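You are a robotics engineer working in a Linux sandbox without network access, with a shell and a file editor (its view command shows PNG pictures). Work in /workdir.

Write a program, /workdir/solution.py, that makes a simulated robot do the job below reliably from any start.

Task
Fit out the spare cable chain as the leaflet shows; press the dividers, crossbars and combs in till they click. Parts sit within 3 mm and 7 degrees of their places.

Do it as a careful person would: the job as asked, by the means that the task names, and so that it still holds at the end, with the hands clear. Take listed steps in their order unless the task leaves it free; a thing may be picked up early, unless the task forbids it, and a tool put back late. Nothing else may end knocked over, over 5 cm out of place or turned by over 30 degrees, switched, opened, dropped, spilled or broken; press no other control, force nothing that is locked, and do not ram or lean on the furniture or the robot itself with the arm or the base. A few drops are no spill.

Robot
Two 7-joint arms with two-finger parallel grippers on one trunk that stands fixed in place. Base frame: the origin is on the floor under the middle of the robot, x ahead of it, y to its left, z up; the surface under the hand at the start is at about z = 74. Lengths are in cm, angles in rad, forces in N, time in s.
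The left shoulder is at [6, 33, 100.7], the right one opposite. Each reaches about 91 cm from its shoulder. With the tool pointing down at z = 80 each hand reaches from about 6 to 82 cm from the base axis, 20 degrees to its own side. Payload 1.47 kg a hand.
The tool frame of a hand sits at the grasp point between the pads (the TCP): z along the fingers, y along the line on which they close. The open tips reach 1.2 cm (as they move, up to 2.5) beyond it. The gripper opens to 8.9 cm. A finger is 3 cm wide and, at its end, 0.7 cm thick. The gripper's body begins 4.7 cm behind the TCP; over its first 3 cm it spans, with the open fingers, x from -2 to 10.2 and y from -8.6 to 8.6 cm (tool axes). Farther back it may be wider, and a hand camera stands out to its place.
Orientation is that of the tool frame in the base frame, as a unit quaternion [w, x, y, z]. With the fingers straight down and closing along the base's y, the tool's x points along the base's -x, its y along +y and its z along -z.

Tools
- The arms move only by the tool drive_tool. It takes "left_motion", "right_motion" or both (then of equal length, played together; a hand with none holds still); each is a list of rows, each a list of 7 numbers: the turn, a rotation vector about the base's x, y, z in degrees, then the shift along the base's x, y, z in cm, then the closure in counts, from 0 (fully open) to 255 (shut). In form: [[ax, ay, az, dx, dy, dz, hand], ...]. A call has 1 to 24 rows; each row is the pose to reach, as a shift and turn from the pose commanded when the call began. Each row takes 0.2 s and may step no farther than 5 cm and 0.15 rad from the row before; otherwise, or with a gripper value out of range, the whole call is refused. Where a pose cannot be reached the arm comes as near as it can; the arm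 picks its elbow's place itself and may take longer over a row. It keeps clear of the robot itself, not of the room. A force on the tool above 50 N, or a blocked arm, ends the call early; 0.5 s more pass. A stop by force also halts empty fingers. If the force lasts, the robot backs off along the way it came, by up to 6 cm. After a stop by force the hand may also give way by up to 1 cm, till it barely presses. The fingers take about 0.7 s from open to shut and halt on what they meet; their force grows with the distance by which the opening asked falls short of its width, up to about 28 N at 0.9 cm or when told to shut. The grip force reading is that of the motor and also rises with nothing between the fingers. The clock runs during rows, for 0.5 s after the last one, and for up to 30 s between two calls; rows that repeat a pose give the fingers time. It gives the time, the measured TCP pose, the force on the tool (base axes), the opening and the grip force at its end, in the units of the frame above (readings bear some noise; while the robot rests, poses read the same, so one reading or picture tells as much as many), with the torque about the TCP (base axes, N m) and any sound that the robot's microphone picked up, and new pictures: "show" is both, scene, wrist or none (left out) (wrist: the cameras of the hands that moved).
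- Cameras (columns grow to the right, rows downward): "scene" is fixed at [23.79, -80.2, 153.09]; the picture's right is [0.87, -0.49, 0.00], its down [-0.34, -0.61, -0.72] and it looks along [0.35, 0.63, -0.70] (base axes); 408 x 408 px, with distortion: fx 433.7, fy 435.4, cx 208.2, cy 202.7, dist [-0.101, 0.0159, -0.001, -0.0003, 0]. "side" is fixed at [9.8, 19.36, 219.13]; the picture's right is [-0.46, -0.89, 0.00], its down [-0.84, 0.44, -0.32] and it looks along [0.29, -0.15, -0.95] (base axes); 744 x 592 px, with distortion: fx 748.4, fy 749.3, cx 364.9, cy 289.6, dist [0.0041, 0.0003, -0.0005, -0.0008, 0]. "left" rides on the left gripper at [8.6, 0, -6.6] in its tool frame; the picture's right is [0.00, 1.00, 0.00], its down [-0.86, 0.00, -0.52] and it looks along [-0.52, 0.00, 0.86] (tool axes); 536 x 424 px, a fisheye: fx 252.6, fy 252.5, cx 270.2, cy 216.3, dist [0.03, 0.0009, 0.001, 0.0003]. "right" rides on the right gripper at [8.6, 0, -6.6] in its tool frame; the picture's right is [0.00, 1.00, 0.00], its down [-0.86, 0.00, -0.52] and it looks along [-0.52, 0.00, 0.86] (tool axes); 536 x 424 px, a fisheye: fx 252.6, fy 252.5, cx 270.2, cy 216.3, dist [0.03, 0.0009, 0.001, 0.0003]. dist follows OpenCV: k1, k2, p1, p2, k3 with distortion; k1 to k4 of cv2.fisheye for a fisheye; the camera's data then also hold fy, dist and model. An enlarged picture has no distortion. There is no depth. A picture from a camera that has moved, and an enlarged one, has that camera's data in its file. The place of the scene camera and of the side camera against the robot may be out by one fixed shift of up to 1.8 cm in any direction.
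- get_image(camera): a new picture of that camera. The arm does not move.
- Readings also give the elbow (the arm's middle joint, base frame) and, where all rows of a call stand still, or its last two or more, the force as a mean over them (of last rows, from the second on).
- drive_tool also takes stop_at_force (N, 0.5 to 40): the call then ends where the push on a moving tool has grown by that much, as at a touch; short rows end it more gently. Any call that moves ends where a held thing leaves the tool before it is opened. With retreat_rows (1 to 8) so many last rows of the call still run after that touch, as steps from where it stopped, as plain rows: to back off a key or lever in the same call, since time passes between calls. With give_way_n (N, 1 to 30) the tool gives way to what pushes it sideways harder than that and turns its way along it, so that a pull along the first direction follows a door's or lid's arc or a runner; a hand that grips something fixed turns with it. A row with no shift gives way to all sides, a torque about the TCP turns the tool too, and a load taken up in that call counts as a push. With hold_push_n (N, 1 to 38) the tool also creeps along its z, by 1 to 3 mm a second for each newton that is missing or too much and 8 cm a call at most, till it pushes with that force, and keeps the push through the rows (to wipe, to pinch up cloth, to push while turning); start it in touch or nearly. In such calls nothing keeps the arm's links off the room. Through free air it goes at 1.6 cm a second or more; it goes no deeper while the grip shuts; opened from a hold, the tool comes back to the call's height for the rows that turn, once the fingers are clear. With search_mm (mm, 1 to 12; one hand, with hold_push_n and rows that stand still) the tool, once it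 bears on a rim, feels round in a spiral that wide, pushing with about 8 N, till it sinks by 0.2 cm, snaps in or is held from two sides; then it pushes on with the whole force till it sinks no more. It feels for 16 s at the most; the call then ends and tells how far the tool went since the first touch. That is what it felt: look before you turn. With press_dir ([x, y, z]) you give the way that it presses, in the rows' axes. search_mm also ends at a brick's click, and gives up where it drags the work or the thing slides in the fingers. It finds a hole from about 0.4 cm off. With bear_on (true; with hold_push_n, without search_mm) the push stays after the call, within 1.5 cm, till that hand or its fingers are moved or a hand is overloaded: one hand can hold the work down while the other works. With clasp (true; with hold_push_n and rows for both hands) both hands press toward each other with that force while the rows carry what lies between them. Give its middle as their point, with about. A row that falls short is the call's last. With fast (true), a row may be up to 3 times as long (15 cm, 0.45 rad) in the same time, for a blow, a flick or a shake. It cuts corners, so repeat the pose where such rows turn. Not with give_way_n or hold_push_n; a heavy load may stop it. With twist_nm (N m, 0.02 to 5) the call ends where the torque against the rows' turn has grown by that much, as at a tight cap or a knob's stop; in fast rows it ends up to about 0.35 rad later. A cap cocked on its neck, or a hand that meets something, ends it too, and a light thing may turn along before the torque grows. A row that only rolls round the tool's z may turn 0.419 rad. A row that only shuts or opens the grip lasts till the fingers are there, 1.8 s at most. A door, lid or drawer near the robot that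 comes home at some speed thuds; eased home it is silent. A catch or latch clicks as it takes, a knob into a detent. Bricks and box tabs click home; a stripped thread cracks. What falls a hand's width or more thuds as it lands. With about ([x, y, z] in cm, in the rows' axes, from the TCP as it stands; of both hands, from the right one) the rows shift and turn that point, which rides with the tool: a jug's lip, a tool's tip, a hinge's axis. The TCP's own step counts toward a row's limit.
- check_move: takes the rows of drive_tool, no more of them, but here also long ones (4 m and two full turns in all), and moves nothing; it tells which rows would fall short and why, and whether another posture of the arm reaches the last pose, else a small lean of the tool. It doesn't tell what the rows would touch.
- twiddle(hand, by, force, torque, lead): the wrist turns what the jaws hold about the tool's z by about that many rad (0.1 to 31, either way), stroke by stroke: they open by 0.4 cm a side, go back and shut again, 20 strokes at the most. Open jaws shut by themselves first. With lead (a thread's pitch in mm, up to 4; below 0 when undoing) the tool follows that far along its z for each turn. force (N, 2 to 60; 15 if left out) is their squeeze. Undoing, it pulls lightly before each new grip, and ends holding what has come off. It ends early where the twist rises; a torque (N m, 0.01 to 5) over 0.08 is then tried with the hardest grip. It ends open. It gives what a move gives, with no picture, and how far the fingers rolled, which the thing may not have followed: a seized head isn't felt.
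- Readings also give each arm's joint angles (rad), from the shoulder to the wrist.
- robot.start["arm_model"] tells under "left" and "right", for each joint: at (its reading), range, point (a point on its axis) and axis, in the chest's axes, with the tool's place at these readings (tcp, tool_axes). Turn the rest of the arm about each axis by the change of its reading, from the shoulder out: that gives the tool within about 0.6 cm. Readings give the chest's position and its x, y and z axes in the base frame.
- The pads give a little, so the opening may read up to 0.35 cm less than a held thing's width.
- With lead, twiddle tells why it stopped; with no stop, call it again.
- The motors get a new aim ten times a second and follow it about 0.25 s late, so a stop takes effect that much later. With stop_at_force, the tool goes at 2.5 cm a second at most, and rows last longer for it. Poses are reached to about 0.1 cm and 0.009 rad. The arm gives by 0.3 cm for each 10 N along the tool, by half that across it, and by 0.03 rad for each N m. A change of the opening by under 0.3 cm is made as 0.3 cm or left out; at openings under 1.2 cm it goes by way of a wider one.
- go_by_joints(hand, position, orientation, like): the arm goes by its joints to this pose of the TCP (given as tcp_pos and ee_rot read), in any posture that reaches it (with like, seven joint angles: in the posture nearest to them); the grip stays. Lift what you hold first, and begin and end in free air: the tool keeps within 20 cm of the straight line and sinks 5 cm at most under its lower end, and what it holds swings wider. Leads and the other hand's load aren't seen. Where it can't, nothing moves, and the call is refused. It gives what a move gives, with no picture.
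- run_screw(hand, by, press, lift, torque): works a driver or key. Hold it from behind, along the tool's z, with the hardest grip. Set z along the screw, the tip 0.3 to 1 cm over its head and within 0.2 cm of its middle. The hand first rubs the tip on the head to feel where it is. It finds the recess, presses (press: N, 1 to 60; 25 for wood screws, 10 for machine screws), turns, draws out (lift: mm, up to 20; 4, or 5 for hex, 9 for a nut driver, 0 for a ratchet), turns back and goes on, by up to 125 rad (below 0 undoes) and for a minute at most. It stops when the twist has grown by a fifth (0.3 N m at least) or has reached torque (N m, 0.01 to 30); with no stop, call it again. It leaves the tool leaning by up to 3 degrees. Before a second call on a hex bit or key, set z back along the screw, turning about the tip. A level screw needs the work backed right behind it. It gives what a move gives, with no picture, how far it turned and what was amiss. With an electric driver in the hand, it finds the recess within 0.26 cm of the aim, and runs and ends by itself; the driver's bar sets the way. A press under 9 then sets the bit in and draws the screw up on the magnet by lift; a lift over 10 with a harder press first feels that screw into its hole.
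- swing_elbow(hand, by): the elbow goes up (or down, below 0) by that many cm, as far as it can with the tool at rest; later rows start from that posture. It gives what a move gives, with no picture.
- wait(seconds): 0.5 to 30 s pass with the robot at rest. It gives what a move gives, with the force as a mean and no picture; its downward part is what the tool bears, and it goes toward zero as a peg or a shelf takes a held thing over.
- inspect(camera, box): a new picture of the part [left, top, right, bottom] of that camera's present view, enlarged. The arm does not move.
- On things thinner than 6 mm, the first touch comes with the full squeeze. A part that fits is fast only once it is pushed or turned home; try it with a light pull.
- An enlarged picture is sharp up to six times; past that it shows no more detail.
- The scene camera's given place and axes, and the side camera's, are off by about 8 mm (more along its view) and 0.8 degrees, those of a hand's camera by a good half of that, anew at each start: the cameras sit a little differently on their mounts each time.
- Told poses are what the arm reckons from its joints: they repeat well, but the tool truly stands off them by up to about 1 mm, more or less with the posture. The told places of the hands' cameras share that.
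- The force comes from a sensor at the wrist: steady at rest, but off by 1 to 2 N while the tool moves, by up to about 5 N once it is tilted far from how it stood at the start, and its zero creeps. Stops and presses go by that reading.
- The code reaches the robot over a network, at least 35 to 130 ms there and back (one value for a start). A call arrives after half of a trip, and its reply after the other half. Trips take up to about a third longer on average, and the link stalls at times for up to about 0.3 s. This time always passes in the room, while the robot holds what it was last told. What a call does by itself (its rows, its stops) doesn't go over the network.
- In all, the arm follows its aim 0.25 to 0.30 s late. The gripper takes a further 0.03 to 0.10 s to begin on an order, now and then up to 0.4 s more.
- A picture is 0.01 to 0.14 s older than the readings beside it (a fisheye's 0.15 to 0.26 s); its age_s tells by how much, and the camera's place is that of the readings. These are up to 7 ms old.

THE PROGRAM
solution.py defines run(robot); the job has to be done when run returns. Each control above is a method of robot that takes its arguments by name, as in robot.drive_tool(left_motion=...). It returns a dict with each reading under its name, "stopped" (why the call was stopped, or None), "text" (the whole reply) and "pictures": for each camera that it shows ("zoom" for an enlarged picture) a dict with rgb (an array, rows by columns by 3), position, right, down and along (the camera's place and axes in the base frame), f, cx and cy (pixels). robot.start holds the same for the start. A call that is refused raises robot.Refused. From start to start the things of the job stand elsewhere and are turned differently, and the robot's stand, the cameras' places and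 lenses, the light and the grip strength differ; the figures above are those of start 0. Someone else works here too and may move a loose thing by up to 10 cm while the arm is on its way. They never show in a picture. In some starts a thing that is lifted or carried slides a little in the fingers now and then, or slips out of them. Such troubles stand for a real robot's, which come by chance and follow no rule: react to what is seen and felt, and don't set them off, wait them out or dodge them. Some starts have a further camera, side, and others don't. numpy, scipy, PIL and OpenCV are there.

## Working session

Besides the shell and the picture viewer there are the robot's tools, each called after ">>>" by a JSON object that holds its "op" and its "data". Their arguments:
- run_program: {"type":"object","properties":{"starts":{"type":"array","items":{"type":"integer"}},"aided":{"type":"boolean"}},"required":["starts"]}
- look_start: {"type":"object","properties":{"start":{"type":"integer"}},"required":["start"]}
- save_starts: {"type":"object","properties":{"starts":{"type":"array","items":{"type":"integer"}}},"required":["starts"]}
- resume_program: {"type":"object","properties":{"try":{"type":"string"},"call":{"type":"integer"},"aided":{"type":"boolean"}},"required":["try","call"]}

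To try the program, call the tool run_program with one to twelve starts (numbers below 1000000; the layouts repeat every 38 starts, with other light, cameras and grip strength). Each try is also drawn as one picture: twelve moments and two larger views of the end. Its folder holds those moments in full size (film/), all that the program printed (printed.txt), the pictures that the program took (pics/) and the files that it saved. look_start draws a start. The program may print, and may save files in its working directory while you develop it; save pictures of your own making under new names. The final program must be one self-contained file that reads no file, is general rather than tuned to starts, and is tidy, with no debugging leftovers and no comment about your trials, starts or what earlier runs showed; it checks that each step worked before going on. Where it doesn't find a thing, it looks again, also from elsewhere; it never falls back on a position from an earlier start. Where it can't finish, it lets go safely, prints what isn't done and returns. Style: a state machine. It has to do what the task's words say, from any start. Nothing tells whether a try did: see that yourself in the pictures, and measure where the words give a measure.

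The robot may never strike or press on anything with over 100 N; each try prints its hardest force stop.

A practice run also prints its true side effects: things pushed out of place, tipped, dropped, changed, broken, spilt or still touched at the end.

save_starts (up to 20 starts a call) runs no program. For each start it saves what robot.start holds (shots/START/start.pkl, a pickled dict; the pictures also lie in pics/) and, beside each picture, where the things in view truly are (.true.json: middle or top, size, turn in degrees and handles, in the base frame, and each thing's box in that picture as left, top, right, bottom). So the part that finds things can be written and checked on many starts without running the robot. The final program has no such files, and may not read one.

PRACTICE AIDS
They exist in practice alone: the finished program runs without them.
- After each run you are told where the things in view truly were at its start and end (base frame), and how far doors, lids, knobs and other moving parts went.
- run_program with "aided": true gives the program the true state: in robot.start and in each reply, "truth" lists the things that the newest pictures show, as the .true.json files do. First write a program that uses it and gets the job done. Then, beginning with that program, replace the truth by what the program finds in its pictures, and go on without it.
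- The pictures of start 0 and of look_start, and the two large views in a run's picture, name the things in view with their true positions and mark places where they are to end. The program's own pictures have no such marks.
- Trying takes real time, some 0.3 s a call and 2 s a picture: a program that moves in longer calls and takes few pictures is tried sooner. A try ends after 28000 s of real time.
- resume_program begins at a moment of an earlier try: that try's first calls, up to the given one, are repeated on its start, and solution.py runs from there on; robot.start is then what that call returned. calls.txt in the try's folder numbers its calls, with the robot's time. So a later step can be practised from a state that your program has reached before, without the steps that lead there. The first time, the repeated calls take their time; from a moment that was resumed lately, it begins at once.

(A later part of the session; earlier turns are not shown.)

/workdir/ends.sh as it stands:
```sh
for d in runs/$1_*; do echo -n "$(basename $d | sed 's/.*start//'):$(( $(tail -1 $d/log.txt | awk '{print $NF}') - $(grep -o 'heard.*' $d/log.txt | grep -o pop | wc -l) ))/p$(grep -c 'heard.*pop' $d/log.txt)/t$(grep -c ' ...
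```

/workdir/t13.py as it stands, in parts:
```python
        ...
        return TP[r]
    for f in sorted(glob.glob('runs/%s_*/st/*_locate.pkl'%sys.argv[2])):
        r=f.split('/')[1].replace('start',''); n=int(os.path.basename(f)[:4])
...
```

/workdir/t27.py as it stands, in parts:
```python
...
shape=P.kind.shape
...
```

>>> {"op": "run_program", "data": {"starts": [1055,1056,1057,1058,1059,1060,1061,1062,1063,1064,1065,1066]}}

```text
start 1055: the program ran to its end; ended at 1015 s after 787 calls; force stops 0; side effects: none; picture: runs/055_start1055/film.png
truly, at the start (base frame, cm): chain shelf middle [64.8, -16.0, 76.1], turned -90.0 degrees; chain shelf middle [64.7, -22.6, 76.1], turned -90.0 degrees; chain divider middle [53.4, -5.3, 75.6], turned 9.0 degrees; chain divider middle [34.1, -3.2, 74.4], turned -37.0 degrees; chain divider middle [47.6, 7.1, 74.7], turned -34.0 degrees; chain divider middle [75.3, -13.5, 74.4], turned -30.0 degrees; chain crossbar middle [64.8, 47.6, 74.7], turned -149.0 degrees; chain crossbar middle [74.4, 34.4, 74.7], turned -77.0 degrees; chain crossbar middle [91.8, 39.9, 74.7], turned 90.0 degrees; chain crossbar middle [42.2, 34.4, 74.7], turned -146.0 degrees; chain crossbar middle [51.7, 39.0, 74.7], turned -157.0 degrees; tie comb middle [45.3, -2.0, 74.8], turned 168.0 degrees; tie comb middle [65.8, 24.5, 74.9], turned 0.0 degrees; divider holder middle [58.0, -19.3, 74.9], turned -90.0 degrees
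truly, at the end (base frame, cm): chain shelf middle [56.6, 3.8, 77.4], turned 90.0 degrees; chain shelf middle [56.5, 16.2, 77.4], turned 90.0 degrees; chain divider middle [58.3, 16.2, 76.8], turned -90.0 degrees; chain divider middle [58.3, 3.8, 76.8], turned -90.0 degrees; chain divider middle [54.7, 3.8, 76.8], turned 90.0 degrees; chain divider middle [54.7, 16.2, 76.8], turned 90.0 degrees; chain crossbar middle [56.5, 10.0, 79.1], turned -90.0 degrees; chain crossbar middle [56.5, 22.4, 79.1], turned -90.0 degrees; chain crossbar middle [56.5, -2.4, 79.1], turned 90.0 degrees; chain crossbar middle [56.5, 3.8, 79.1], turned -90.0 degrees; chain crossbar middle [56.5, 16.2, 79.1], turned -90.0 degrees; tie comb middle [56.5, 28.7, 76.5], turned -90.0 degrees; tie comb middle [56.5, -8.7, 76.5], turned -90.0 degrees; divider holder middle [58.0, -19.3, 74.9], turned -90.0 degrees
pick: the jaws shut to 0.0 cm on the crossbar, not to 2.2

start 1056: the program ran to its end; ended at 1174 s after 873 calls; force stops 0; side effects: none; picture: runs/055_start1056/film.png
truly, at the start (base frame, cm): chain shelf middle [66.8, -24.2, 76.1], turned -90.0 degrees; chain shelf middle [66.8, -30.8, 76.1], turned -90.0 degrees; chain divider middle [30.1, -12.6, 74.4], turned 150.0 degrees; chain divider middle [75.7, -20.2, 74.4], turned 75.0 degrees; chain divider middle [65.9, -40.6, 74.4], turned -152.0 degrees; chain divider middle [34.9, -10.5, 74.4], turned 0.0 degrees; chain crossbar middle [39.6, 0.3, 74.7], turned -105.0 degrees; chain crossbar middle [80.4, 26.5, 74.7], turned -66.0 degrees; chain crossbar middle [35.2, 33.9, 74.7], turned 128.0 degrees; chain crossbar middle [65.2, 40.8, 74.7], turned -107.0 degrees; chain crossbar middle [79.1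, 35.9, 74.7], turned 67.0 degrees; tie comb middle [40.1, 24.3, 74.6], turned -81.0 degrees; tie comb middle [56.1, 19.5, 75.8], turned 36.0 degrees; divider holder middle [60.0, -27.5, 74.9], turned -90.0 degrees
truly, at the end (base frame, cm): chain shelf middle [56.5, -1.2, 77.4], turned -90.0 degrees; chain shelf middle [56.6, 11.2, 77.4], turned 90.0 degrees; chain divider middle [58.3, -1.2, 76.8], turned 90.0 degrees; chain divider middle [54.7, -1.2, 76.8], turned -90.0 degrees; chain divider middle [58.3, 11.2, 76.8], turned -90.0 degrees; chain divider middle [54.7, 11.2, 76.8], turned -90.0 degrees; chain crossbar middle [56.5, -7.4, 79.1], turned -90.0 degrees; chain crossbar middle [56.5, -1.2, 79.1], turned -90.0 degrees; chain crossbar middle [56.5, 17.4, 79.1], turned 90.0 degrees; chain crossbar middle [56.5, 5.0, 79.1], turned -90.0 degrees; chain crossbar middle [56.5, 11.2, 79.1], turned 90.0 degrees; tie comb middle [56.5, -13.7, 76.5], turned -90.0 degrees; tie comb middle [56.5, 23.7, 76.5], turned -90.0 degrees; divider holder middle [60.0, -27.5, 74.9], turned -90.0 degrees
pick: the jaws shut to 0.0 cm on the crossbar, not to 2.2

start 1057: the program ran to its end; ended at 972 s after 774 calls; force stops 0; side effects: none; picture: runs/055_start1057/film.png
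truly, at the start (base frame, cm): chain shelf middle [72.1, -19.8, 76.1], turned -91.0 degrees; chain shelf middle [72.1, -26.4, 76.1], turned -91.0 degrees; chain divider middle [43.5, 13.3, 74.4], turned -178.0 degrees; chain divider middle [58.1, -34.6, 74.4], turned -147.0 degrees; chain divider middle [48.4, -21.3, 74.4], turned 141.0 degrees; chain divider middle [59.5, 8.7, 75.5], turned -1.0 degrees; chain crossbar middle [91.7, 41.6, 74.7], turned 49.0 degrees; chain crossbar middle [70.9, 32.8, 74.7], turned 124.0 degrees; chain crossbar middle [42.8, 47.2, 74.7], turned 58.0 degrees; chain crossbar middle [39.0, 23.1, 74.7], turned 26.0 degrees; chain crossbar middle [66.9, 51.1, 74.7], turned 151.0 degrees; tie comb middle [56.1, 37.6, 74.6], turned 28.0 degrees; tie comb middle [34.3, 5.0, 74.6], turned -91.0 degrees; comb holder middle [71.0, 10.0, 74.8], turned -90.0 degrees
truly, at the end (base frame, cm): chain shelf middle [56.5, 3.8, 77.4], turned -90.0 degrees; chain shelf middle [56.5, 16.2, 77.4], turned -90.0 degrees; chain divider middle [58.3, 3.8, 76.8], turned -90.0 degrees; chain divider middle [54.7, 3.8, 76.8], turned 90.0 degrees; chain divider middle [54.7, 16.2, 76.8], turned 90.0 degrees; chain divider middle [58.3, 16.2, 76.8], turned -90.0 degrees; chain crossbar middle [56.5, 10.0, 79.1], turned -90.0 degrees; chain crossbar middle [56.5, 16.2, 79.1], turned 90.0 degrees; chain crossbar middle [56.5, 3.8, 79.1], turned 90.0 degrees; chain crossbar middle [56.5, -2.4, 79.1], turned 90.0 degrees; chain crossbar middle [56.5, 22.4, 79.1], turned 90.0 degrees; tie comb middle [56.5, -8.7, 76.5], turned -90.0 degrees; tie comb middle [56.5, 28.7, 76.5], turned -90.0 degrees; divider holder middle [65.3, -23.0, 74.9], turned -91.0 degrees

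start 1058: the program ran to its end; ended at 1418 s after 1069 calls; force stops 0; side effects: none; picture: runs/055_start1058/film.png
truly, at the start (base frame, cm): chain shelf middle [73.9, -33.6, 76.1], turned -101.0 degrees; chain shelf middle [72.7, -40.1, 76.1], turned -101.0 degrees; chain divider middle [45.5, -29.0, 74.4], turned 170.0 degrees; chain divider middle [74.5, -20.8, 74.4], turned 176.0 degrees; chain divider middle [29.7, -7.2, 74.4], turned -72.0 degrees; chain divider middle [59.0, -19.2, 75.6], turned 76.0 degrees; chain crossbar middle [61.4, 27.3, 74.7], turned -138.0 degrees; chain crossbar middle [84.1, 30.5, 74.7], turned -63.0 degrees; chain crossbar middle [45.8, 22.8, 74.7], turned -43.0 degrees; chain crossbar middle [80.4, 40.5, 74.7], turned -61.0 degrees; chain crossbar middle [49.0, 38.7, 74.7], turned 144.0 degrees; tie comb middle [38.9, 4.3, 74.6], turned -29.0 degrees; tie comb middle [70.3, 24.4, 74.6], turned -9.0 degrees; comb holder middle [71.0, 0.0, 74.8], turned -90.0 degrees; divider holder middle [66.6, -35.5, 74.9], turned -101.0 degrees
truly, at the end (base frame, cm): chain shelf middle [56.5, 6.2, 77.4], turned -90.0 degrees; chain shelf middle [56.5, -6.2, 77.4], turned -90.0 degrees; chain divider middle [54.7, -6.2, 76.8], turned -90.0 degrees; chain divider middle [58.3, -6.2, 76.8], turned 90.0 degrees; chain divider middle [54.7, 6.2, 76.8], turned 90.0 degrees; chain divider middle [58.3, 6.2, 76.8], turned -90.0 degrees; chain crossbar middle [56.5, 6.2, 79.1], turned -90.0 degrees; chain crossbar middle [56.5, -6.2, 79.1], turned -90.0 degrees; chain crossbar middle [56.5, 12.4, 79.1], turned -90.0 degrees; chain crossbar middle [56.5, -12.4, 79.1], turned -90.0 degrees; chain crossbar middle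 [56.5, 0.0, 79.1], turned 90.0 degrees; tie comb middle [56.5, 18.7, 76.5], turned 90.0 degrees; tie comb middle [56.5, -18.7, 76.5], turned -90.0 degrees; divider holder middle [66.6, -35.5, 74.9], turned -101.0 degrees
pick: the fingers met something on their way to the crossbar
align: the right hand has lost what it held
hand_over: the right arm was stopped: stopped (right hand): the held thing left the tool; the commanded pose is now the measured one

start 1059: the program ran to its end; ended at 1208 s after 915 calls; force stops 0; side effects: none; picture: runs/055_start1059/film.png
truly, at the start (base frame, cm): chain shelf middle [69.9, -22.9, 76.1], turned -82.0 degrees; chain shelf middle [70.9, -29.4, 76.1], turned -82.0 degrees; chain divider middle [80.7, -24.3, 74.4], turned -65.0 degrees; chain divider middle [64.0, -0.7, 75.6], turned -47.0 degrees; chain divider middle [74.5, -37.9, 74.4], turned 154.0 degrees; chain divider middle [51.8, -33.0, 75.2], turned 67.0 degrees; chain crossbar middle [44.8, 10.0, 74.7], turned -119.0 degrees; chain crossbar middle [46.9, 29.3, 74.7], turned 18.0 degrees; chain crossbar middle [59.8, 37.0, 74.7], turned 0.0 degrees; chain crossbar middle [66.4, 37.0, 74.7], turned -26.0 degrees; chain crossbar middle [75.3, 37.4, 74.7], turned 14.0 degrees; tie comb middle [85.0, 36.2, 74.6], turned 175.0 degrees; tie comb middle [63.8, 10.3, 75.8], turned 14.0 degrees; divider holder middle [63.7, -27.2, 74.9], turned -82.0 degrees
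truly, at the end (base frame, cm): chain shelf middle [61.6, -1.2, 77.4], turned 90.0 degrees; chain shelf middle [61.5, 11.2, 77.4], turned -90.0 degrees; chain divider middle [63.3, -1.2, 76.8], turned 90.0 degrees; chain divider middle [59.7, -1.2, 76.8], turned -90.0 degrees; chain divider middle [59.7, 11.2, 76.8], turned -90.0 degrees; chain divider middle [63.3, 11.2, 76.8], turned 89.0 degrees; chain crossbar middle [61.5, -7.4, 79.1], turned -90.0 degrees; chain crossbar middle [61.5, 17.4, 79.1], turned 90.0 degrees; chain crossbar middle [61.5, 11.2, 79.1], turned -90.0 degrees; chain crossbar middle [61.5, -1.2, 79.1], turned -90.0 degrees; chain crossbar middle [61.5, 5.0, 79.1], turned 90.0 degrees; tie comb middle [61.5, -13.7, 76.5], turned 90.0 degrees; tie comb middle [61.5, 23.7, 76.5], turned 90.0 degrees; divider holder middle [63.7, -27.2, 74.9], turned -82.0 degrees

start 1060: the program ran to its end; ended at 1166 s after 882 calls; force stops 0; side effects: none; picture: runs/055_start1060/film.png
truly, at the start (base frame, cm): chain shelf middle [77.4, -12.0, 76.1], turned -89.0 degrees; chain shelf middle [77.5, -18.6, 76.1], turned -89.0 degrees; chain divider middle [70.5, 13.3, 74.6], turned -158.0 degrees; chain divider middle [62.1, -33.3, 74.4], turned -171.0 degrees; chain divider middle [50.5, -28.2, 74.4], turned 39.0 degrees; chain divider middle [58.5, 3.9, 75.5], turned -10.0 degrees; chain crossbar middle [42.4, 40.8, 74.7], turned -72.0 degrees; chain crossbar middle [55.3, 47.9, 74.7], turned -46.0 degrees; chain crossbar middle [46.8, 59.4, 74.7], turned -102.0 degrees; chain crossbar middle [43.0, 23.0, 74.7], turned -99.0 degrees; chain crossbar middle [71.1, 57.9, 74.7], turned 136.0 degrees; tie comb middle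 [89.1, 43.9, 74.6], turned 91.0 degrees; tie comb middle [46.7, 12.2, 74.6], turned 25.0 degrees; divider holder middle [70.6, -15.4, 74.9], turned -89.0 degrees
truly, at the end (base frame, cm): chain shelf middle [61.5, 21.2, 77.4], turned 90.0 degrees; chain shelf middle [61.5, 8.8, 77.4], turned -90.0 degrees; chain divider middle [59.7, 8.8, 76.8], turned 90.0 degrees; chain divider middle [63.3, 21.2, 76.8], turned 90.0 degrees; chain divider middle [59.7, 21.2, 76.8], turned -90.0 degrees; chain divider middle [63.3, 8.8, 76.8], turned 90.0 degrees; chain crossbar middle [61.5, 2.6, 79.1], turned -90.0 degrees; chain crossbar middle [61.5, 8.8, 79.1], turned -90.0 degrees; chain crossbar middle [61.5, 15.0, 79.1], turned -90.0 degrees; chain crossbar middle [61.5, 27.4, 79.1], turned -90.0 degrees; chain crossbar middle [61.5, 21.2, 79.1], turned 90.0 degrees; tie comb middle [61.5, 33.7, 76.5], turned 90.0 degrees; tie comb middle [61.5, -3.7, 76.5], turned 90.0 degrees
pick: the jaws shut to 0.0 cm on the crossbar, not to 2.2

start 1061: the program ran to its end; ended at 1185 s after 899 calls; force stops 0; side effects: none; picture: runs/055_start1061/film.png
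truly, at the start (base frame, cm): chain shelf middle [73.0, -24.5, 76.1], turned -86.0 degrees; chain shelf middle [73.5, -31.1, 76.1], turned -86.0 degrees; chain divider middle [50.5, -41.1, 74.4], turned -42.0 degrees; chain divider middle [53.9, -29.2, 74.4], turned -22.0 degrees; chain divider middle [58.4, -41.0, 74.4], turned -118.0 degrees; chain divider middle [51.5, -7.2, 74.4], turned -78.0 degrees; chain crossbar middle [53.5, 32.8, 74.7], turned -88.0 degrees; chain crossbar middle [40.5, 15.2, 74.7], turned -97.0 degrees; chain crossbar middle [53.5, 47.8, 74.7], turned -174.0 degrees; chain crossbar middle [68.5, 38.5, 74.7], turned 178.0 degrees; chain crossbar middle [76.1, 35.0, 74.7], turned 176.0 degrees; tie comb middle [71.4, 11.6, 74.6], turned -4.0 degrees; tie comb middle [62.9, -14.7, 75.8], turned -70.0 degrees; divider holder middle [66.5, -28.3, 74.9], turned -86.0 degrees
truly, at the end (base frame, cm): chain shelf middle [61.5, 11.2, 77.4], turned 90.0 degrees; chain shelf middle [61.5, -1.2, 77.4], turned -90.0 degrees; chain divider middle [63.3, 11.2, 76.8], turned 90.0 degrees; chain divider middle [63.3, -1.2, 76.8], turned 90.0 degrees; chain divider middle [59.7, 11.2, 76.8], turned -90.0 degrees; chain divider middle [59.7, -1.2, 76.8], turned -90.0 degrees; chain crossbar middle [61.5, 11.2, 79.1], turned -90.0 degrees; chain crossbar middle [61.5, 5.0, 79.1], turned -90.0 degrees; chain crossbar middle [61.5, 17.4, 79.1], turned 90.0 degrees; chain crossbar middle [61.5, -7.4, 79.1], turned -90.0 degrees; chain crossbar middle [61.5, -1.2, 79.1], turned 90.0 degrees; tie comb middle [61.5, -13.7, 76.5], turned 90.0 degrees; tie comb middle [61.5, 23.7, 76.5], turned 90.0 degrees; divider holder middle [66.5, -28.3, 74.9],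 turned -86.0 degrees
pick: the fingers met something on their way to the crossbar
pick: the right hand has lost what it held
align: the left hand has lost what it held

start 1062: the program ran to its end; ended at 1207 s after 879 calls; force stops 0; side effects: none; picture: runs/055_start1062/film.png
truly, at the start (base frame, cm): chain shelf middle [59.4, -21.1, 76.1], turned -82.0 degrees; chain shelf middle [60.3, -27.7, 76.1], turned -82.0 degrees; chain divider middle [54.7, 1.6, 75.6], turned -30.0 degrees; chain divider middle [70.8, -16.6, 74.4], turned -80.0 degrees; chain divider middle [57.6, -13.0, 75.6], turned -78.0 degrees; chain divider middle [62.6, -42.4, 74.4], turned -86.0 degrees; chain crossbar middle [40.7, 28.9, 74.7], turned 67.0 degrees; chain crossbar middle [76.7, 19.0, 74.7], turned -7.0 degrees; chain crossbar middle [54.6, 44.3, 74.7], turned -33.0 degrees; chain crossbar middle [64.5, 33.1, 74.7], turned 29.0 degrees; chain crossbar middle [84.9, 33.7, 74.7], turned 25.0 degrees; tie comb middle [42.2, 5.0, 74.6], turned -54.0 degrees; tie comb middle [85.6, -27.9, 74.6], turned -30.0 degrees; divider holder middle [53.1, -25.4, 74.9], turned -82.0 degrees; comb holder middle [71.0, 5.0, 74.8], turned -90.0 degrees
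truly, at the end (base frame, cm): chain shelf middle [56.6, 11.2, 77.4], turned 90.0 degrees; chain shelf middle [56.6, -1.2, 77.4], turned 90.0 degrees; chain divider middle [54.7, 11.2, 76.8], turned 90.0 degrees; chain divider middle [54.7, -1.2, 76.8], turned -90.0 degrees; chain divider middle [58.3, 11.2, 76.8], turned -90.0 degrees; chain divider middle [58.3, -1.2, 76.8], turned 90.0 degrees; chain crossbar middle [56.5, 17.4, 79.1], turned 90.0 degrees; chain crossbar middle [56.5, 11.2, 79.1], turned 90.0 degrees; chain crossbar middle [56.5, 5.0, 79.1], turned -90.0 degrees; chain crossbar middle [56.5, -7.4, 79.1], turned 90.0 degrees; chain crossbar middle [56.5, -1.2, 79.1], turned 90.0 degrees; tie comb middle [56.5, 23.7, 76.5], turned -90.0 degrees; tie comb middle [56.5, -13.7, 76.5], turned 90.0 degrees; divider holder middle [53.1, -25.4, 74.9], turned -82.0 degrees

start 1063: the program ran to its end; ended at 1051 s after 819 calls; force stops 0; side effects: none; picture: runs/055_start1063/film.png
truly, at the start (base frame, cm): chain shelf middle [69.4, -26.1, 76.1], turned -73.0 degrees; chain shelf middle [71.3, -32.4, 76.1], turned -73.0 degrees; chain divider middle [55.8, -12.4, 75.6], turned -142.0 degrees; chain divider middle [43.9, 7.4, 74.4], turned -166.0 degrees; chain divider middle [34.4, -4.7, 74.4], turned -138.0 degrees; chain divider middle [44.5, -19.3, 74.4], turned -22.0 degrees; chain crossbar middle [44.4, 35.5, 74.7], turned -164.0 degrees; chain crossbar middle [79.1, 28.2, 74.7], turned 7.0 degrees; chain crossbar middle [65.1, 30.8, 74.7], turned 10.0 degrees; chain crossbar middle [36.1, 14.4, 74.7], turned 4.0 degrees; chain crossbar middle [76.0, 43.5, 74.7], turned -23.0 degrees; tie comb middle [49.2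, 25.2, 74.6], turned -87.0 degrees; tie comb middle [55.8, 9.7, 75.8], turned -29.0 degrees; comb holder middle [71.0, 0.0, 74.8], turned -90.0 degrees
truly, at the end (base frame, cm): chain shelf middle [56.5, 6.2, 77.4], turned 90.0 degrees; chain shelf middle [56.5, -6.2, 77.4], turned -90.0 degrees; chain divider middle [54.7, -6.2, 76.8], turned 90.0 degrees; chain divider middle [58.3, -6.2, 76.8], turned 90.0 degrees; chain divider middle [58.3, 6.2, 76.8], turned -90.0 degrees; chain divider middle [54.7, 6.2, 76.8], turned -90.0 degrees; chain crossbar middle [56.5, 6.2, 79.1], turned -90.0 degrees; chain crossbar middle [56.5, -12.4, 79.1], turned 90.0 degrees; chain crossbar middle [56.5, 0.0, 79.1], turned 90.0 degrees; chain crossbar middle [56.5, 12.4, 79.1], turned 90.0 degrees; chain crossbar middle [56.5, -6.2, 79.1], turned -90.0 degrees; tie comb middle [56.5, -18.7, 76.5], turned -90.0 degrees; tie comb middle [56.5, 18.7, 76.5], turned -90.0 degrees; divider holder middle [63.9, -31.3, 74.9], turned -73.0 degrees

start 1064: the program ran to its end; ended at 1144 s after 890 calls; force stops 0; side effects: none; picture: runs/055_start1064/film.png
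truly, at the start (base frame, cm): chain shelf middle [73.6, -27.3, 76.1], turned -90.0 degrees; chain shelf middle [73.7, -33.9, 76.1], turned -90.0 degrees; chain divider middle [61.2, -19.3, 75.6], turned 101.0 degrees; chain divider middle [71.5, -49.0, 74.4], turned 37.0 degrees; chain divider middle [43.2, -42.5, 74.4], turned -123.0 degrees; chain divider middle [63.6, -3.2, 75.7], turned -112.0 degrees; chain crossbar middle [62.2, 34.1, 74.7], turned -1.0 degrees; chain crossbar middle [48.9, -1.3, 74.7], turned -27.0 degrees; chain crossbar middle [88.8, 26.5, 74.7], turned -128.0 degrees; chain crossbar middle [35.4, 15.5, 74.7], turned -162.0 degrees; chain crossbar middle [44.0, 35.5, 74.7], turned -7.0 degrees; tie comb middle [71.2, 34.7, 74.6], turned 68.0 degrees; tie comb middle [78.6, 21.8, 74.6], turned 139.0 degrees; divider holder middle [66.9, -30.6, 74.9], turned -90.0 degrees
truly, at the end (base frame, cm): chain shelf middle [61.5, 6.2, 77.4], turned -90.0 degrees; chain shelf middle [61.4, -6.2, 77.4], turned -90.0 degrees; chain divider middle [63.3, -6.2, 76.8], turned 90.0 degrees; chain divider middle [59.7, 6.2, 76.8], turned -90.0 degrees; chain divider middle [59.7, -6.2, 76.8], turned -90.0 degrees; chain divider middle [63.3, 6.2, 76.8], turned 90.0 degrees; chain crossbar middle [61.5, 6.2, 79.1], turned -90.0 degrees; chain crossbar middle [61.5, -6.2, 79.1], turned -90.0 degrees; chain crossbar middle [61.5, -12.4, 79.1], turned -90.0 degrees; chain crossbar middle [61.5, 0.0, 79.1], turned -90.0 degrees; chain crossbar middle [61.5, 12.4, 79.1], turned -90.0 degrees; tie comb middle [61.5, 18.7, 76.5], turned 90.0 degrees; tie comb middle [61.5, -18.7, 76.5], turned 90.0 degrees; divider holder middle [66.9, -30.6, 74.9], turned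 -90.0 degrees

start 1065: the program ran to its end; ended at 1104 s after 852 calls; force stops 0; side effects: none; picture: runs/055_start1065/film.png
truly, at the start (base frame, cm): chain shelf middle [65.0, -27.2, 76.1], turned -106.0 degrees; chain shelf middle [63.2, -33.5, 76.1], turned -106.0 degrees; chain divider middle [40.1, -19.1, 74.4], turned 155.0 degrees; chain divider middle [73.8, -19.6, 74.4], turned 6.0 degrees; chain divider middle [55.5, -9.2, 75.4], turned 157.0 degrees; chain divider middle [40.3, -6.4, 74.4], turned -29.0 degrees; chain crossbar middle [50.1, 45.1, 74.7], turned 78.0 degrees; chain crossbar middle [40.4, 23.9, 74.7], turned 30.0 degrees; chain crossbar middle [64.9, 36.2, 74.7], turned -19.0 degrees; chain crossbar middle [73.3, 43.0, 74.7], turned -14.0 degrees; chain crossbar middle [52.3, 32.7, 74.7], turned 169.0 degrees; tie comb middle [74.4, 25.9, 74.6], turned -179.0 degrees; tie comb middle [53.9, 5.5, 75.8], turned -170.0 degrees; divider holder middle [57.6, -28.5, 74.9], turned -106.0 degrees; comb holder middle [71.0, 5.0, 74.8], turned -90.0 degrees
truly, at the end (base frame, cm): chain shelf middle [56.5, 11.2, 77.4], turned 90.0 degrees; chain shelf middle [56.5, -1.2, 77.4], turned -90.0 degrees; chain divider middle [54.7, -1.2, 76.8], turned 90.0 degrees; chain divider middle [54.7, 11.2, 76.8], turned 90.0 degrees; chain divider middle [58.3, -1.2, 76.8], turned -90.0 degrees; chain divider middle [58.3, 11.2, 76.8], turned 90.0 degrees; chain crossbar middle [56.5, -7.4, 79.1], turned 90.0 degrees; chain crossbar middle [56.5, 5.0, 79.1], turned 90.0 degrees; chain crossbar middle [56.5, -1.2, 79.1], turned -90.0 degrees; chain crossbar middle [56.5, 17.4, 79.1], turned -90.0 degrees; chain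 crossbar middle [56.5, 11.2, 79.1], turned 90.0 degrees; tie comb middle [56.5, 23.7, 76.5], turned 90.0 degrees; tie comb middle [56.5, -13.7, 76.5], turned -90.0 degrees; divider holder middle [57.6, -28.5, 74.9], turned -106.0 degrees
pick: the left hand has lost what it held

start 1066: the program ran to its end; ended at 1277 s after 926 calls; force stops 0; side effects: none; picture: runs/055_start1066/film.png
truly, at the start (base frame, cm): chain shelf middle [67.3, -14.4, 76.1], turned -76.0 degrees; chain shelf middle [68.9, -20.8, 76.1], turned -76.0 degrees; chain divider middle [81.3, -25.6, 74.4], turned 67.0 degrees; chain divider middle [80.0, -7.3, 74.4], turned 10.0 degrees; chain divider middle [70.1, -26.4, 75.0], turned 22.0 degrees; chain divider middle [58.3, 1.5, 75.6], turned -169.0 degrees; chain crossbar middle [53.4, 43.5, 74.7], turned 99.0 degrees; chain crossbar middle [58.0, 57.3, 74.7], turned 7.0 degrees; chain crossbar middle [38.5, 26.1, 74.7], turned 111.0 degrees; chain crossbar middle [66.2, 55.3, 74.7], turned -30.0 degrees; chain crossbar middle [76.5, 47.8, 74.7], turned 174.0 degrees; tie comb middle [37.5, 23.6, 75.9], turned 112.0 degrees; tie comb middle [62.5, 19.1, 75.8], turned -46.0 degrees; divider holder middle [61.5, -19.2, 74.9], turned -76.0 degrees
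truly, at the end (base frame, cm): chain shelf middle [61.6, 21.2, 77.4], turned 90.0 degrees; chain shelf middle [61.6, 8.8, 77.4], turned 90.0 degrees; chain divider middle [59.7, 21.2, 76.8], turned 90.0 degrees; chain divider middle [63.3, 8.8, 76.8], turned 90.0 degrees; chain divider middle [59.7, 8.8, 76.8], turned -90.0 degrees; chain divider middle [63.3, 21.2, 76.8], turned 90.0 degrees; chain crossbar middle [61.5, 2.6, 79.1], turned 90.0 degrees; chain crossbar middle [61.5, 15.0, 79.1], turned -90.0 degrees; chain crossbar middle [61.5, 21.2, 79.1], turned -90.0 degrees; chain crossbar middle [61.5, 27.4, 79.1], turned -90.0 degrees; chain crossbar middle [61.5, 8.8, 79.1], turned 90.0 degrees; tie comb middle [61.5, 33.7, 76.5], turned 90.0 degrees; tie comb middle [61.5, -3.7, 76.5], turned 90.0 degrees; divider holder middle [61.5, -19.2, 74.9], turned -76.0 degrees
pick: the fingers met something on their way to the divider
```

```bash
cd /workdir; sh ends.sh 055; cat > last.py <<'E'
import sys,glob,cv2,numpy as np
ims=[]
for r in sys.argv[1:]:
    for d in sorted(glob.glob('runs/%s_*'%r)):
        im=cv2.imread(glob.glob(d+'/film/11_*')[0]); s=200/im.shape[0]; im=cv2.resize(im,(200,200),interpolation=cv2.INTER_AREA); cv2.putText(im,d.split('start')[1],(2,12),0,.45,(0,0,255),1); ims.append(im)
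while len(ims)%6: ims.append(ims[0]*0)
cv2.imwrite('v/a.png',np.vstack([np.hstack(ims[k:k+6]) for k in range(0,len(ims),6)]))
E
python last.py 053 054 055
```

```text
1055:11/p0/t0 1056:11/p0/t0 1057:11/p0/t0 1058:11/p1/t0 1059:11/p0/t0 1060:11/p0/t0 1061:11/p0/t0 1062:11/p0/t0 1063:11/p0/t0 1064:11/p0/t0 1065:11/p0/t1 1066:11/p0/t0 
```

View /workdir/v/a.png

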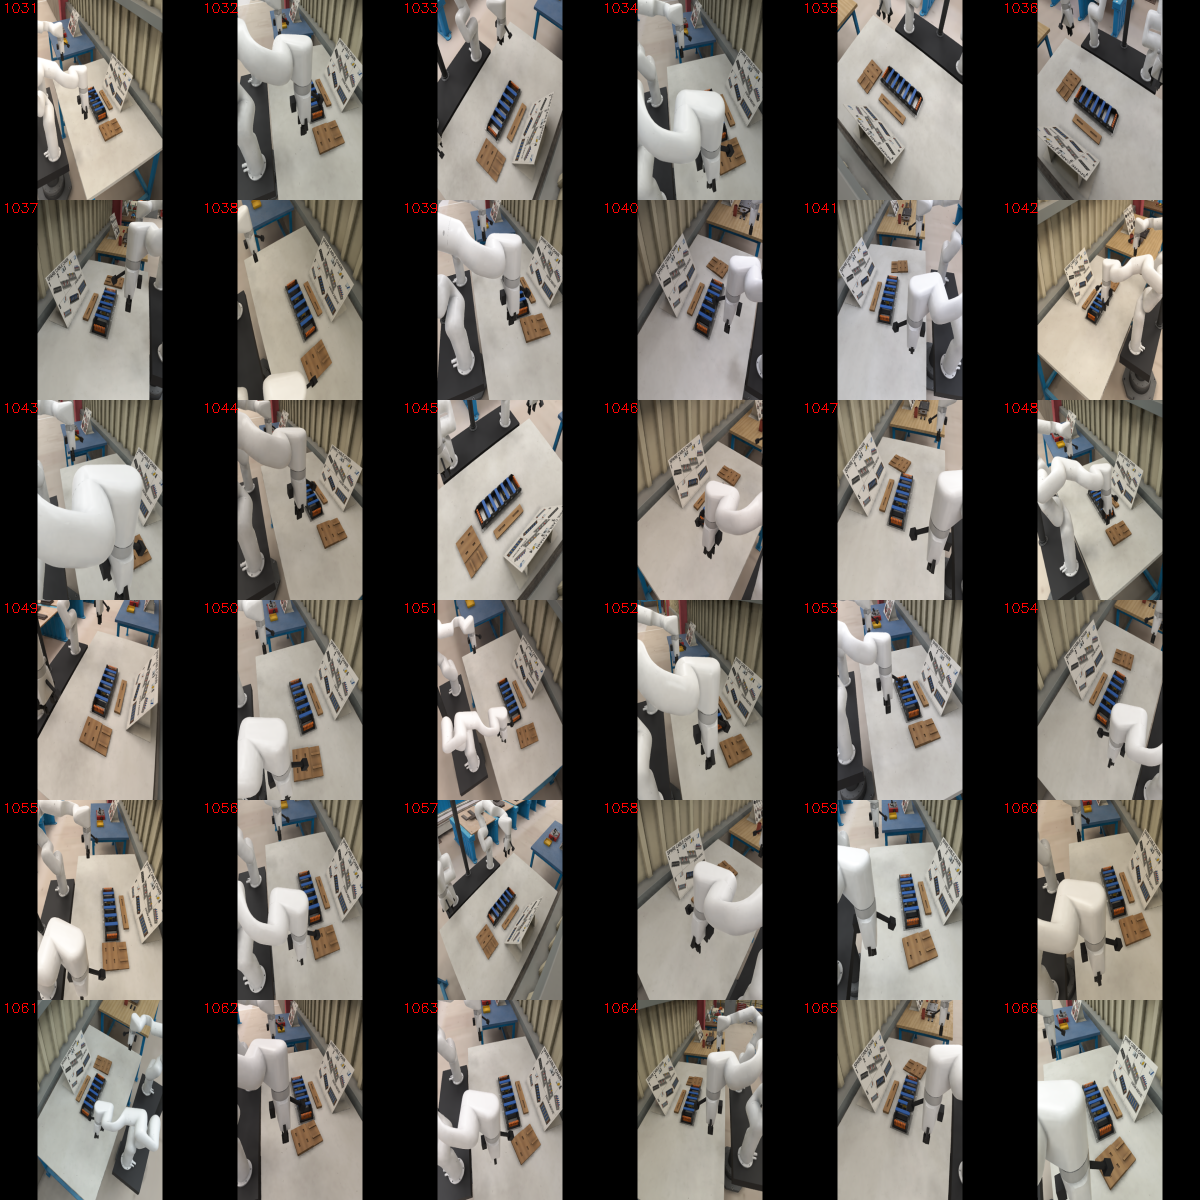

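```bash
cd /workdir && cp -r src old/src_055 && cat src/a_base.py && sed -n 1,87p src/f_arm.py && sed -n 290,306p src/f_arm.py && cat build.py
```

```text
"""Fit out the spare cable chain: four dividers, two shelves, five crossbars, two combs.

The hand cameras are calibrated on their own fingers and survey the table. Parts are located by
fitting their edges to the pictures, grasps are planned against a height map, and a part that
does not lie as it has to go in is passed from one hand to the other. A state machine (Job)
leads each part through look, pick, pass, set, press and check.
"""
import itertools
from collections import namedtuple
from functools import cached_property, lru_cache

import cv2
import numpy as np
from scipy import ndimage
from scipy.spatial import ConvexHull, QhullError
from scipy.spatial.transform import Rotation

# ---------------------------------------------------------------------------
# Poses are 4 x 4 matrices (or stacks of them) in the base frame; lengths are in cm.
# ---------------------------------------------------------------------------
HANDS = ("left", "right")
X, Y, Z = np.eye(3)
RANDOM = np.random.default_rng(0)


def unit(v):
    v = np.asarray(v, float)
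    return v / np.maximum(np.linalg.norm(v, axis=-1, keepdims=True), 1e-12)


def pose(rot=np.eye(3), pos=np.zeros(3)):
    rot, pos = np.asarray(rot), np.asarray(pos)
    T = np.zeros(np.broadcast_shapes(rot.shape[:-2], pos.shape[:-1]) + (4, 4))
    T[..., :3, :3], T[..., :3, 3], T[..., 3, 3] = rot, pos, 1
    return T


def shift(*pos):
    return pose(pos=np.hstack(pos))


def twist(v):
    """The pose of a rotation vector v[:3] (rad) and a shift v[3:]."""
    v = np.array(v, float)
    return pose(Rotation.from_rotvec(v[..., :3]).as_matrix(), v[..., 3:])


def untwist(T):
    return np.concatenate([Rotation.from_matrix(T[..., :3, :3]).as_rotvec(), T[..., :3, 3]], -1)


def turn(axis, degrees):
    return pose(Rotation.from_rotvec(np.radians(degrees)[..., None] * unit(axis)).as_matrix())


def inverse(T):
    R = np.swapaxes(T[..., :3, :3], -1, -2)
    return pose(R, -(R @ T[..., :3, 3:])[..., 0])


def apply(T, points):
    moved = np.asarray(points, float) @ np.swapaxes(T[..., :3, :3], -1, -2)
    return moved + (T[:3, 3] if T.ndim == 2 else T[:, None, :3, 3])


def frame(z, y, pos=np.zeros(3)):
    """The pose whose z axis is z and whose y axis is as near y as can be."""
    z = unit(z)
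    x = unit(np.cross(y, z))
    return pose(np.stack(np.broadcast_arrays(x, np.cross(z, x), z), -1), pos)


def gap(A, B):
    """Distance (cm) and angle (degrees) between two poses."""
    v = untwist(inverse(A) @ B)
    return np.linalg.norm(v[..., 3:], axis=-1), np.degrees(np.linalg.norm(v[..., :3], axis=-1))


def blend(A, B, share):
    """The pose (or poses) that share of the way from A to B."""
    share = np.asarray(share, float)[..., None]
    v = Rotation.from_matrix(B[:3, :3] @ A[:3, :3].T).as_rotvec()
    return pose(Rotation.from_rotvec(v * share).as_matrix() @ A[:3, :3], A[:3, 3] + share * (B - A)[:3, 3])


def angle(a, b):
    return np.degrees(np.arccos(np.clip((unit(a) * unit(b)).sum(-1), -1, 1)))


def scatter(T, spread, count):
    """T itself and random poses round it; spread holds six deviations in T's own frame."""
    steps = RANDOM.normal(size=(count, 6)) * spread
    steps[0] = 0
    return T @ twist(steps)


DOWN = turn(Y, 180)
HALF_TURN = turn(Z, 180)


# ---------------------------------------------------------------------------
# The arms
# ---------------------------------------------------------------------------
class Setback(Exception):
    """A step did not work out; the job has to take stock."""


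class Refusal(Setback):
    """The robot would not do a move."""


class Kinematics:
    REST = np.array([0, 0, 0, 1.8, 0, 1.2, 0.0])
    EASE = np.array([0.3, 0.3, 1.0, 0.3, 0.6, 0.3, 0.2])      # how much each joint should stay near its rest
    SPAN = 64.4                                               # from shoulder to wrist, at the most
    YIELD = 1.7 / np.array([1500, 1500, 1000, 1000, 1000, 800, 65])   # rad for each N m

    def __init__(self, model, chest):
        self.at = np.array(model["at"])
        self.low, self.high = np.array(model["range"]).T
        self.points = apply(chest, model["point"])
        self.axes = unit(model["axis"]) @ chest[:3, :3].T
        axes = np.array(model["tool_axes"])
        self.tool = chest @ frame(axes[2], axes[1], model["tcp"])
        self.skew = np.array([np.cross(np.eye(3), axis) for axis in self.axes])
        self.shoulder = self.points[1]
        self.neighbour = np.array([28, -38 * np.sign(self.shoulder[1])])    # (x, y) of the other arm at rest

    def forward(self, q):
        """Tool poses, and points on the joints' axes and these axes, for rows of joint angles."""
        q = (np.atleast_2d(q) - self.at)[..., None, None]
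        steps = np.eye(3) + np.sin(q) * self.skew + (1 - np.cos(q)) * (self.skew @ self.skew)
        R, t = np.tile(np.eye(3), (len(q), 1, 1)), np.zeros((len(q), 3))
        points, axes = np.empty((2, len(q), 7, 3))
        for j in range(7):
            points[:, j], axes[:, j] = R @ self.points[j] + t, R @ self.axes[j]
            R = R @ steps[:, j]
            t = points[:, j] - R @ self.points[j]
        return pose(R, t) @ self.tool, points, axes

    def solve(self, goals, q, steps, relax=0.0):
        """Joint angles for the goals, starting from q, and which of them get there."""
        for k in range(steps):
            T, points, axes = self.forward(q)
            turned = Rotation.from_matrix(goals[:, :3, :3] @ T[:, :3, :3].transpose(0, 2, 1)).as_rotvec()
            error = np.c_[(goals - T)[:, :3, 3] / 30, turned]
            Jt = np.concatenate([np.cross(axes, T[:, None, :3, 3] - points) / 30, axes], 2)
            J = Jt.transpose(0, 2, 1)
            drift = (relax * (k < steps - 8) * self.EASE * (self.REST - q))[..., None]
            step = (drift + Jt @ np.linalg.solve(J @ Jt + 1e-3 * np.eye(6), error[..., None] - J @ drift))[..., 0]
            step /= np.maximum(1, np.abs(step).max(1, keepdims=True) / 0.6)
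            q = np.clip(q + step, self.low + 0.08, self.high - 0.08)
        return q, np.linalg.norm(error, axis=1) < 0.003

    def stretch(self, T):
        """How far from the shoulder the wrist has to be at least, with the tool at T."""
        line = T[..., :3, 3] - self.shoulder
        along = (line * T[..., :3, 2]).sum(-1)
        return np.hypot(along - 24.7, np.linalg.norm(np.cross(line, T[..., :3, 2]), axis=-1) - 7.6)

    def postures(self, paths):
        """For each path of tool poses the easiest joint angles to begin it with, and their strain
        (infinite where the path cannot be followed)."""
        seeds = np.array([self.REST + [a, 0.3, 0, 0, 0, 0, b] for a in (-0.5, 0.5) for b in (-2.2, 0, 2.2)])
        paths = np.repeat(paths, len(seeds), 0)
        first, good = self.solve(paths[:, 0], np.tile(seeds, (len(paths) // len(seeds), 1)), 32, 0.3)
        q, strain = first, 0
        for k in range(paths.shape[1]):
            if k:
                before, (q, there) = q, self.solve(paths[:, k], q, 10)
                good &= there & (np.abs(q - before).max(1) < 1.2)
            good &= self.stretch(paths[:, k]) < self.SPAN
            cramped = np.maximum(0.35 - np.minimum(q - self.low, self.high - q), 0).sum(1)
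            crossing = np.maximum(30 - np.linalg.norm(paths[:, k, :2, 3] - self.neighbour, axis=1), 0)
            bent = (((q - self.REST) * self.EASE) ** 2).sum(1)
            stretched = np.maximum(self.stretch(paths[:, k]) - self.SPAN + 4, 0)
            strain = np.maximum(strain, 0.3 * bent + 3 * cramped + 0.02 * crossing ** 2 + 0.1 * stretched ** 2)
        strain = np.where(good, strain, np.inf).reshape(-1, len(seeds))
        return first.reshape(-1, len(seeds), 7)[np.arange(len(strain)), strain.argmin(1)], strain.min(1)

    def give(self, q, wrench):
        """The turn (rad) and shift (cm) by which the arm gives under a torque (N m) and force (N) on the tool."""
        T, points, axes = (value[0] for value in self.forward(q))
        lever = np.cross(axes, T[:3, 3] - points)
        bend = self.YIELD * (axes @ wrench[:3] + lever @ wrench[3:] / 100)
        return self.picture([*(middle - half), *(middle + half)])

    def calibrate(self):
        """Find the camera's mount from how the fingers look to it."""
        views, openings = [], []
        for opening, boxes in ((2.6, [(200, 240, 340, 380)]), (5.7, [(180, 215, 360, 395)]),
                               (OPEN, [(120, 250, 250, 380), (290, 250, 420, 380)])):
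            self.jaws(opening)
            for box_ in boxes:
                view = self.picture(box_)
                views.append(View(view.rgb, view.f, view.centre, MOUNT))
                openings.append(self.opening)
        fit = calibrate(views, openings)
        if fit.score > self.trust:
            self.mount, self.trust = inverse(fit.T) @ MOUNT, fit.score
import glob,sys
src=''.join(open(f).read() for f in sorted(glob.glob('/workdir/src/*.py')))
if len(sys.argv)>1:
    src="import os\nos.environ['OMP_NUM_THREADS']=os.environ['OPENBLAS_NUM_THREADS']='1'\n"+src+''.join('\n\n'+open(f).read() for f in ['/workdir/hooks.py']+[a for a in sys.argv[1:] if a.endswith('.py')])
open('/workdir/solution.py','w').write(src)
compile(src,'solution.py','exec'); print(len(src.split('\n')),'lines')
```

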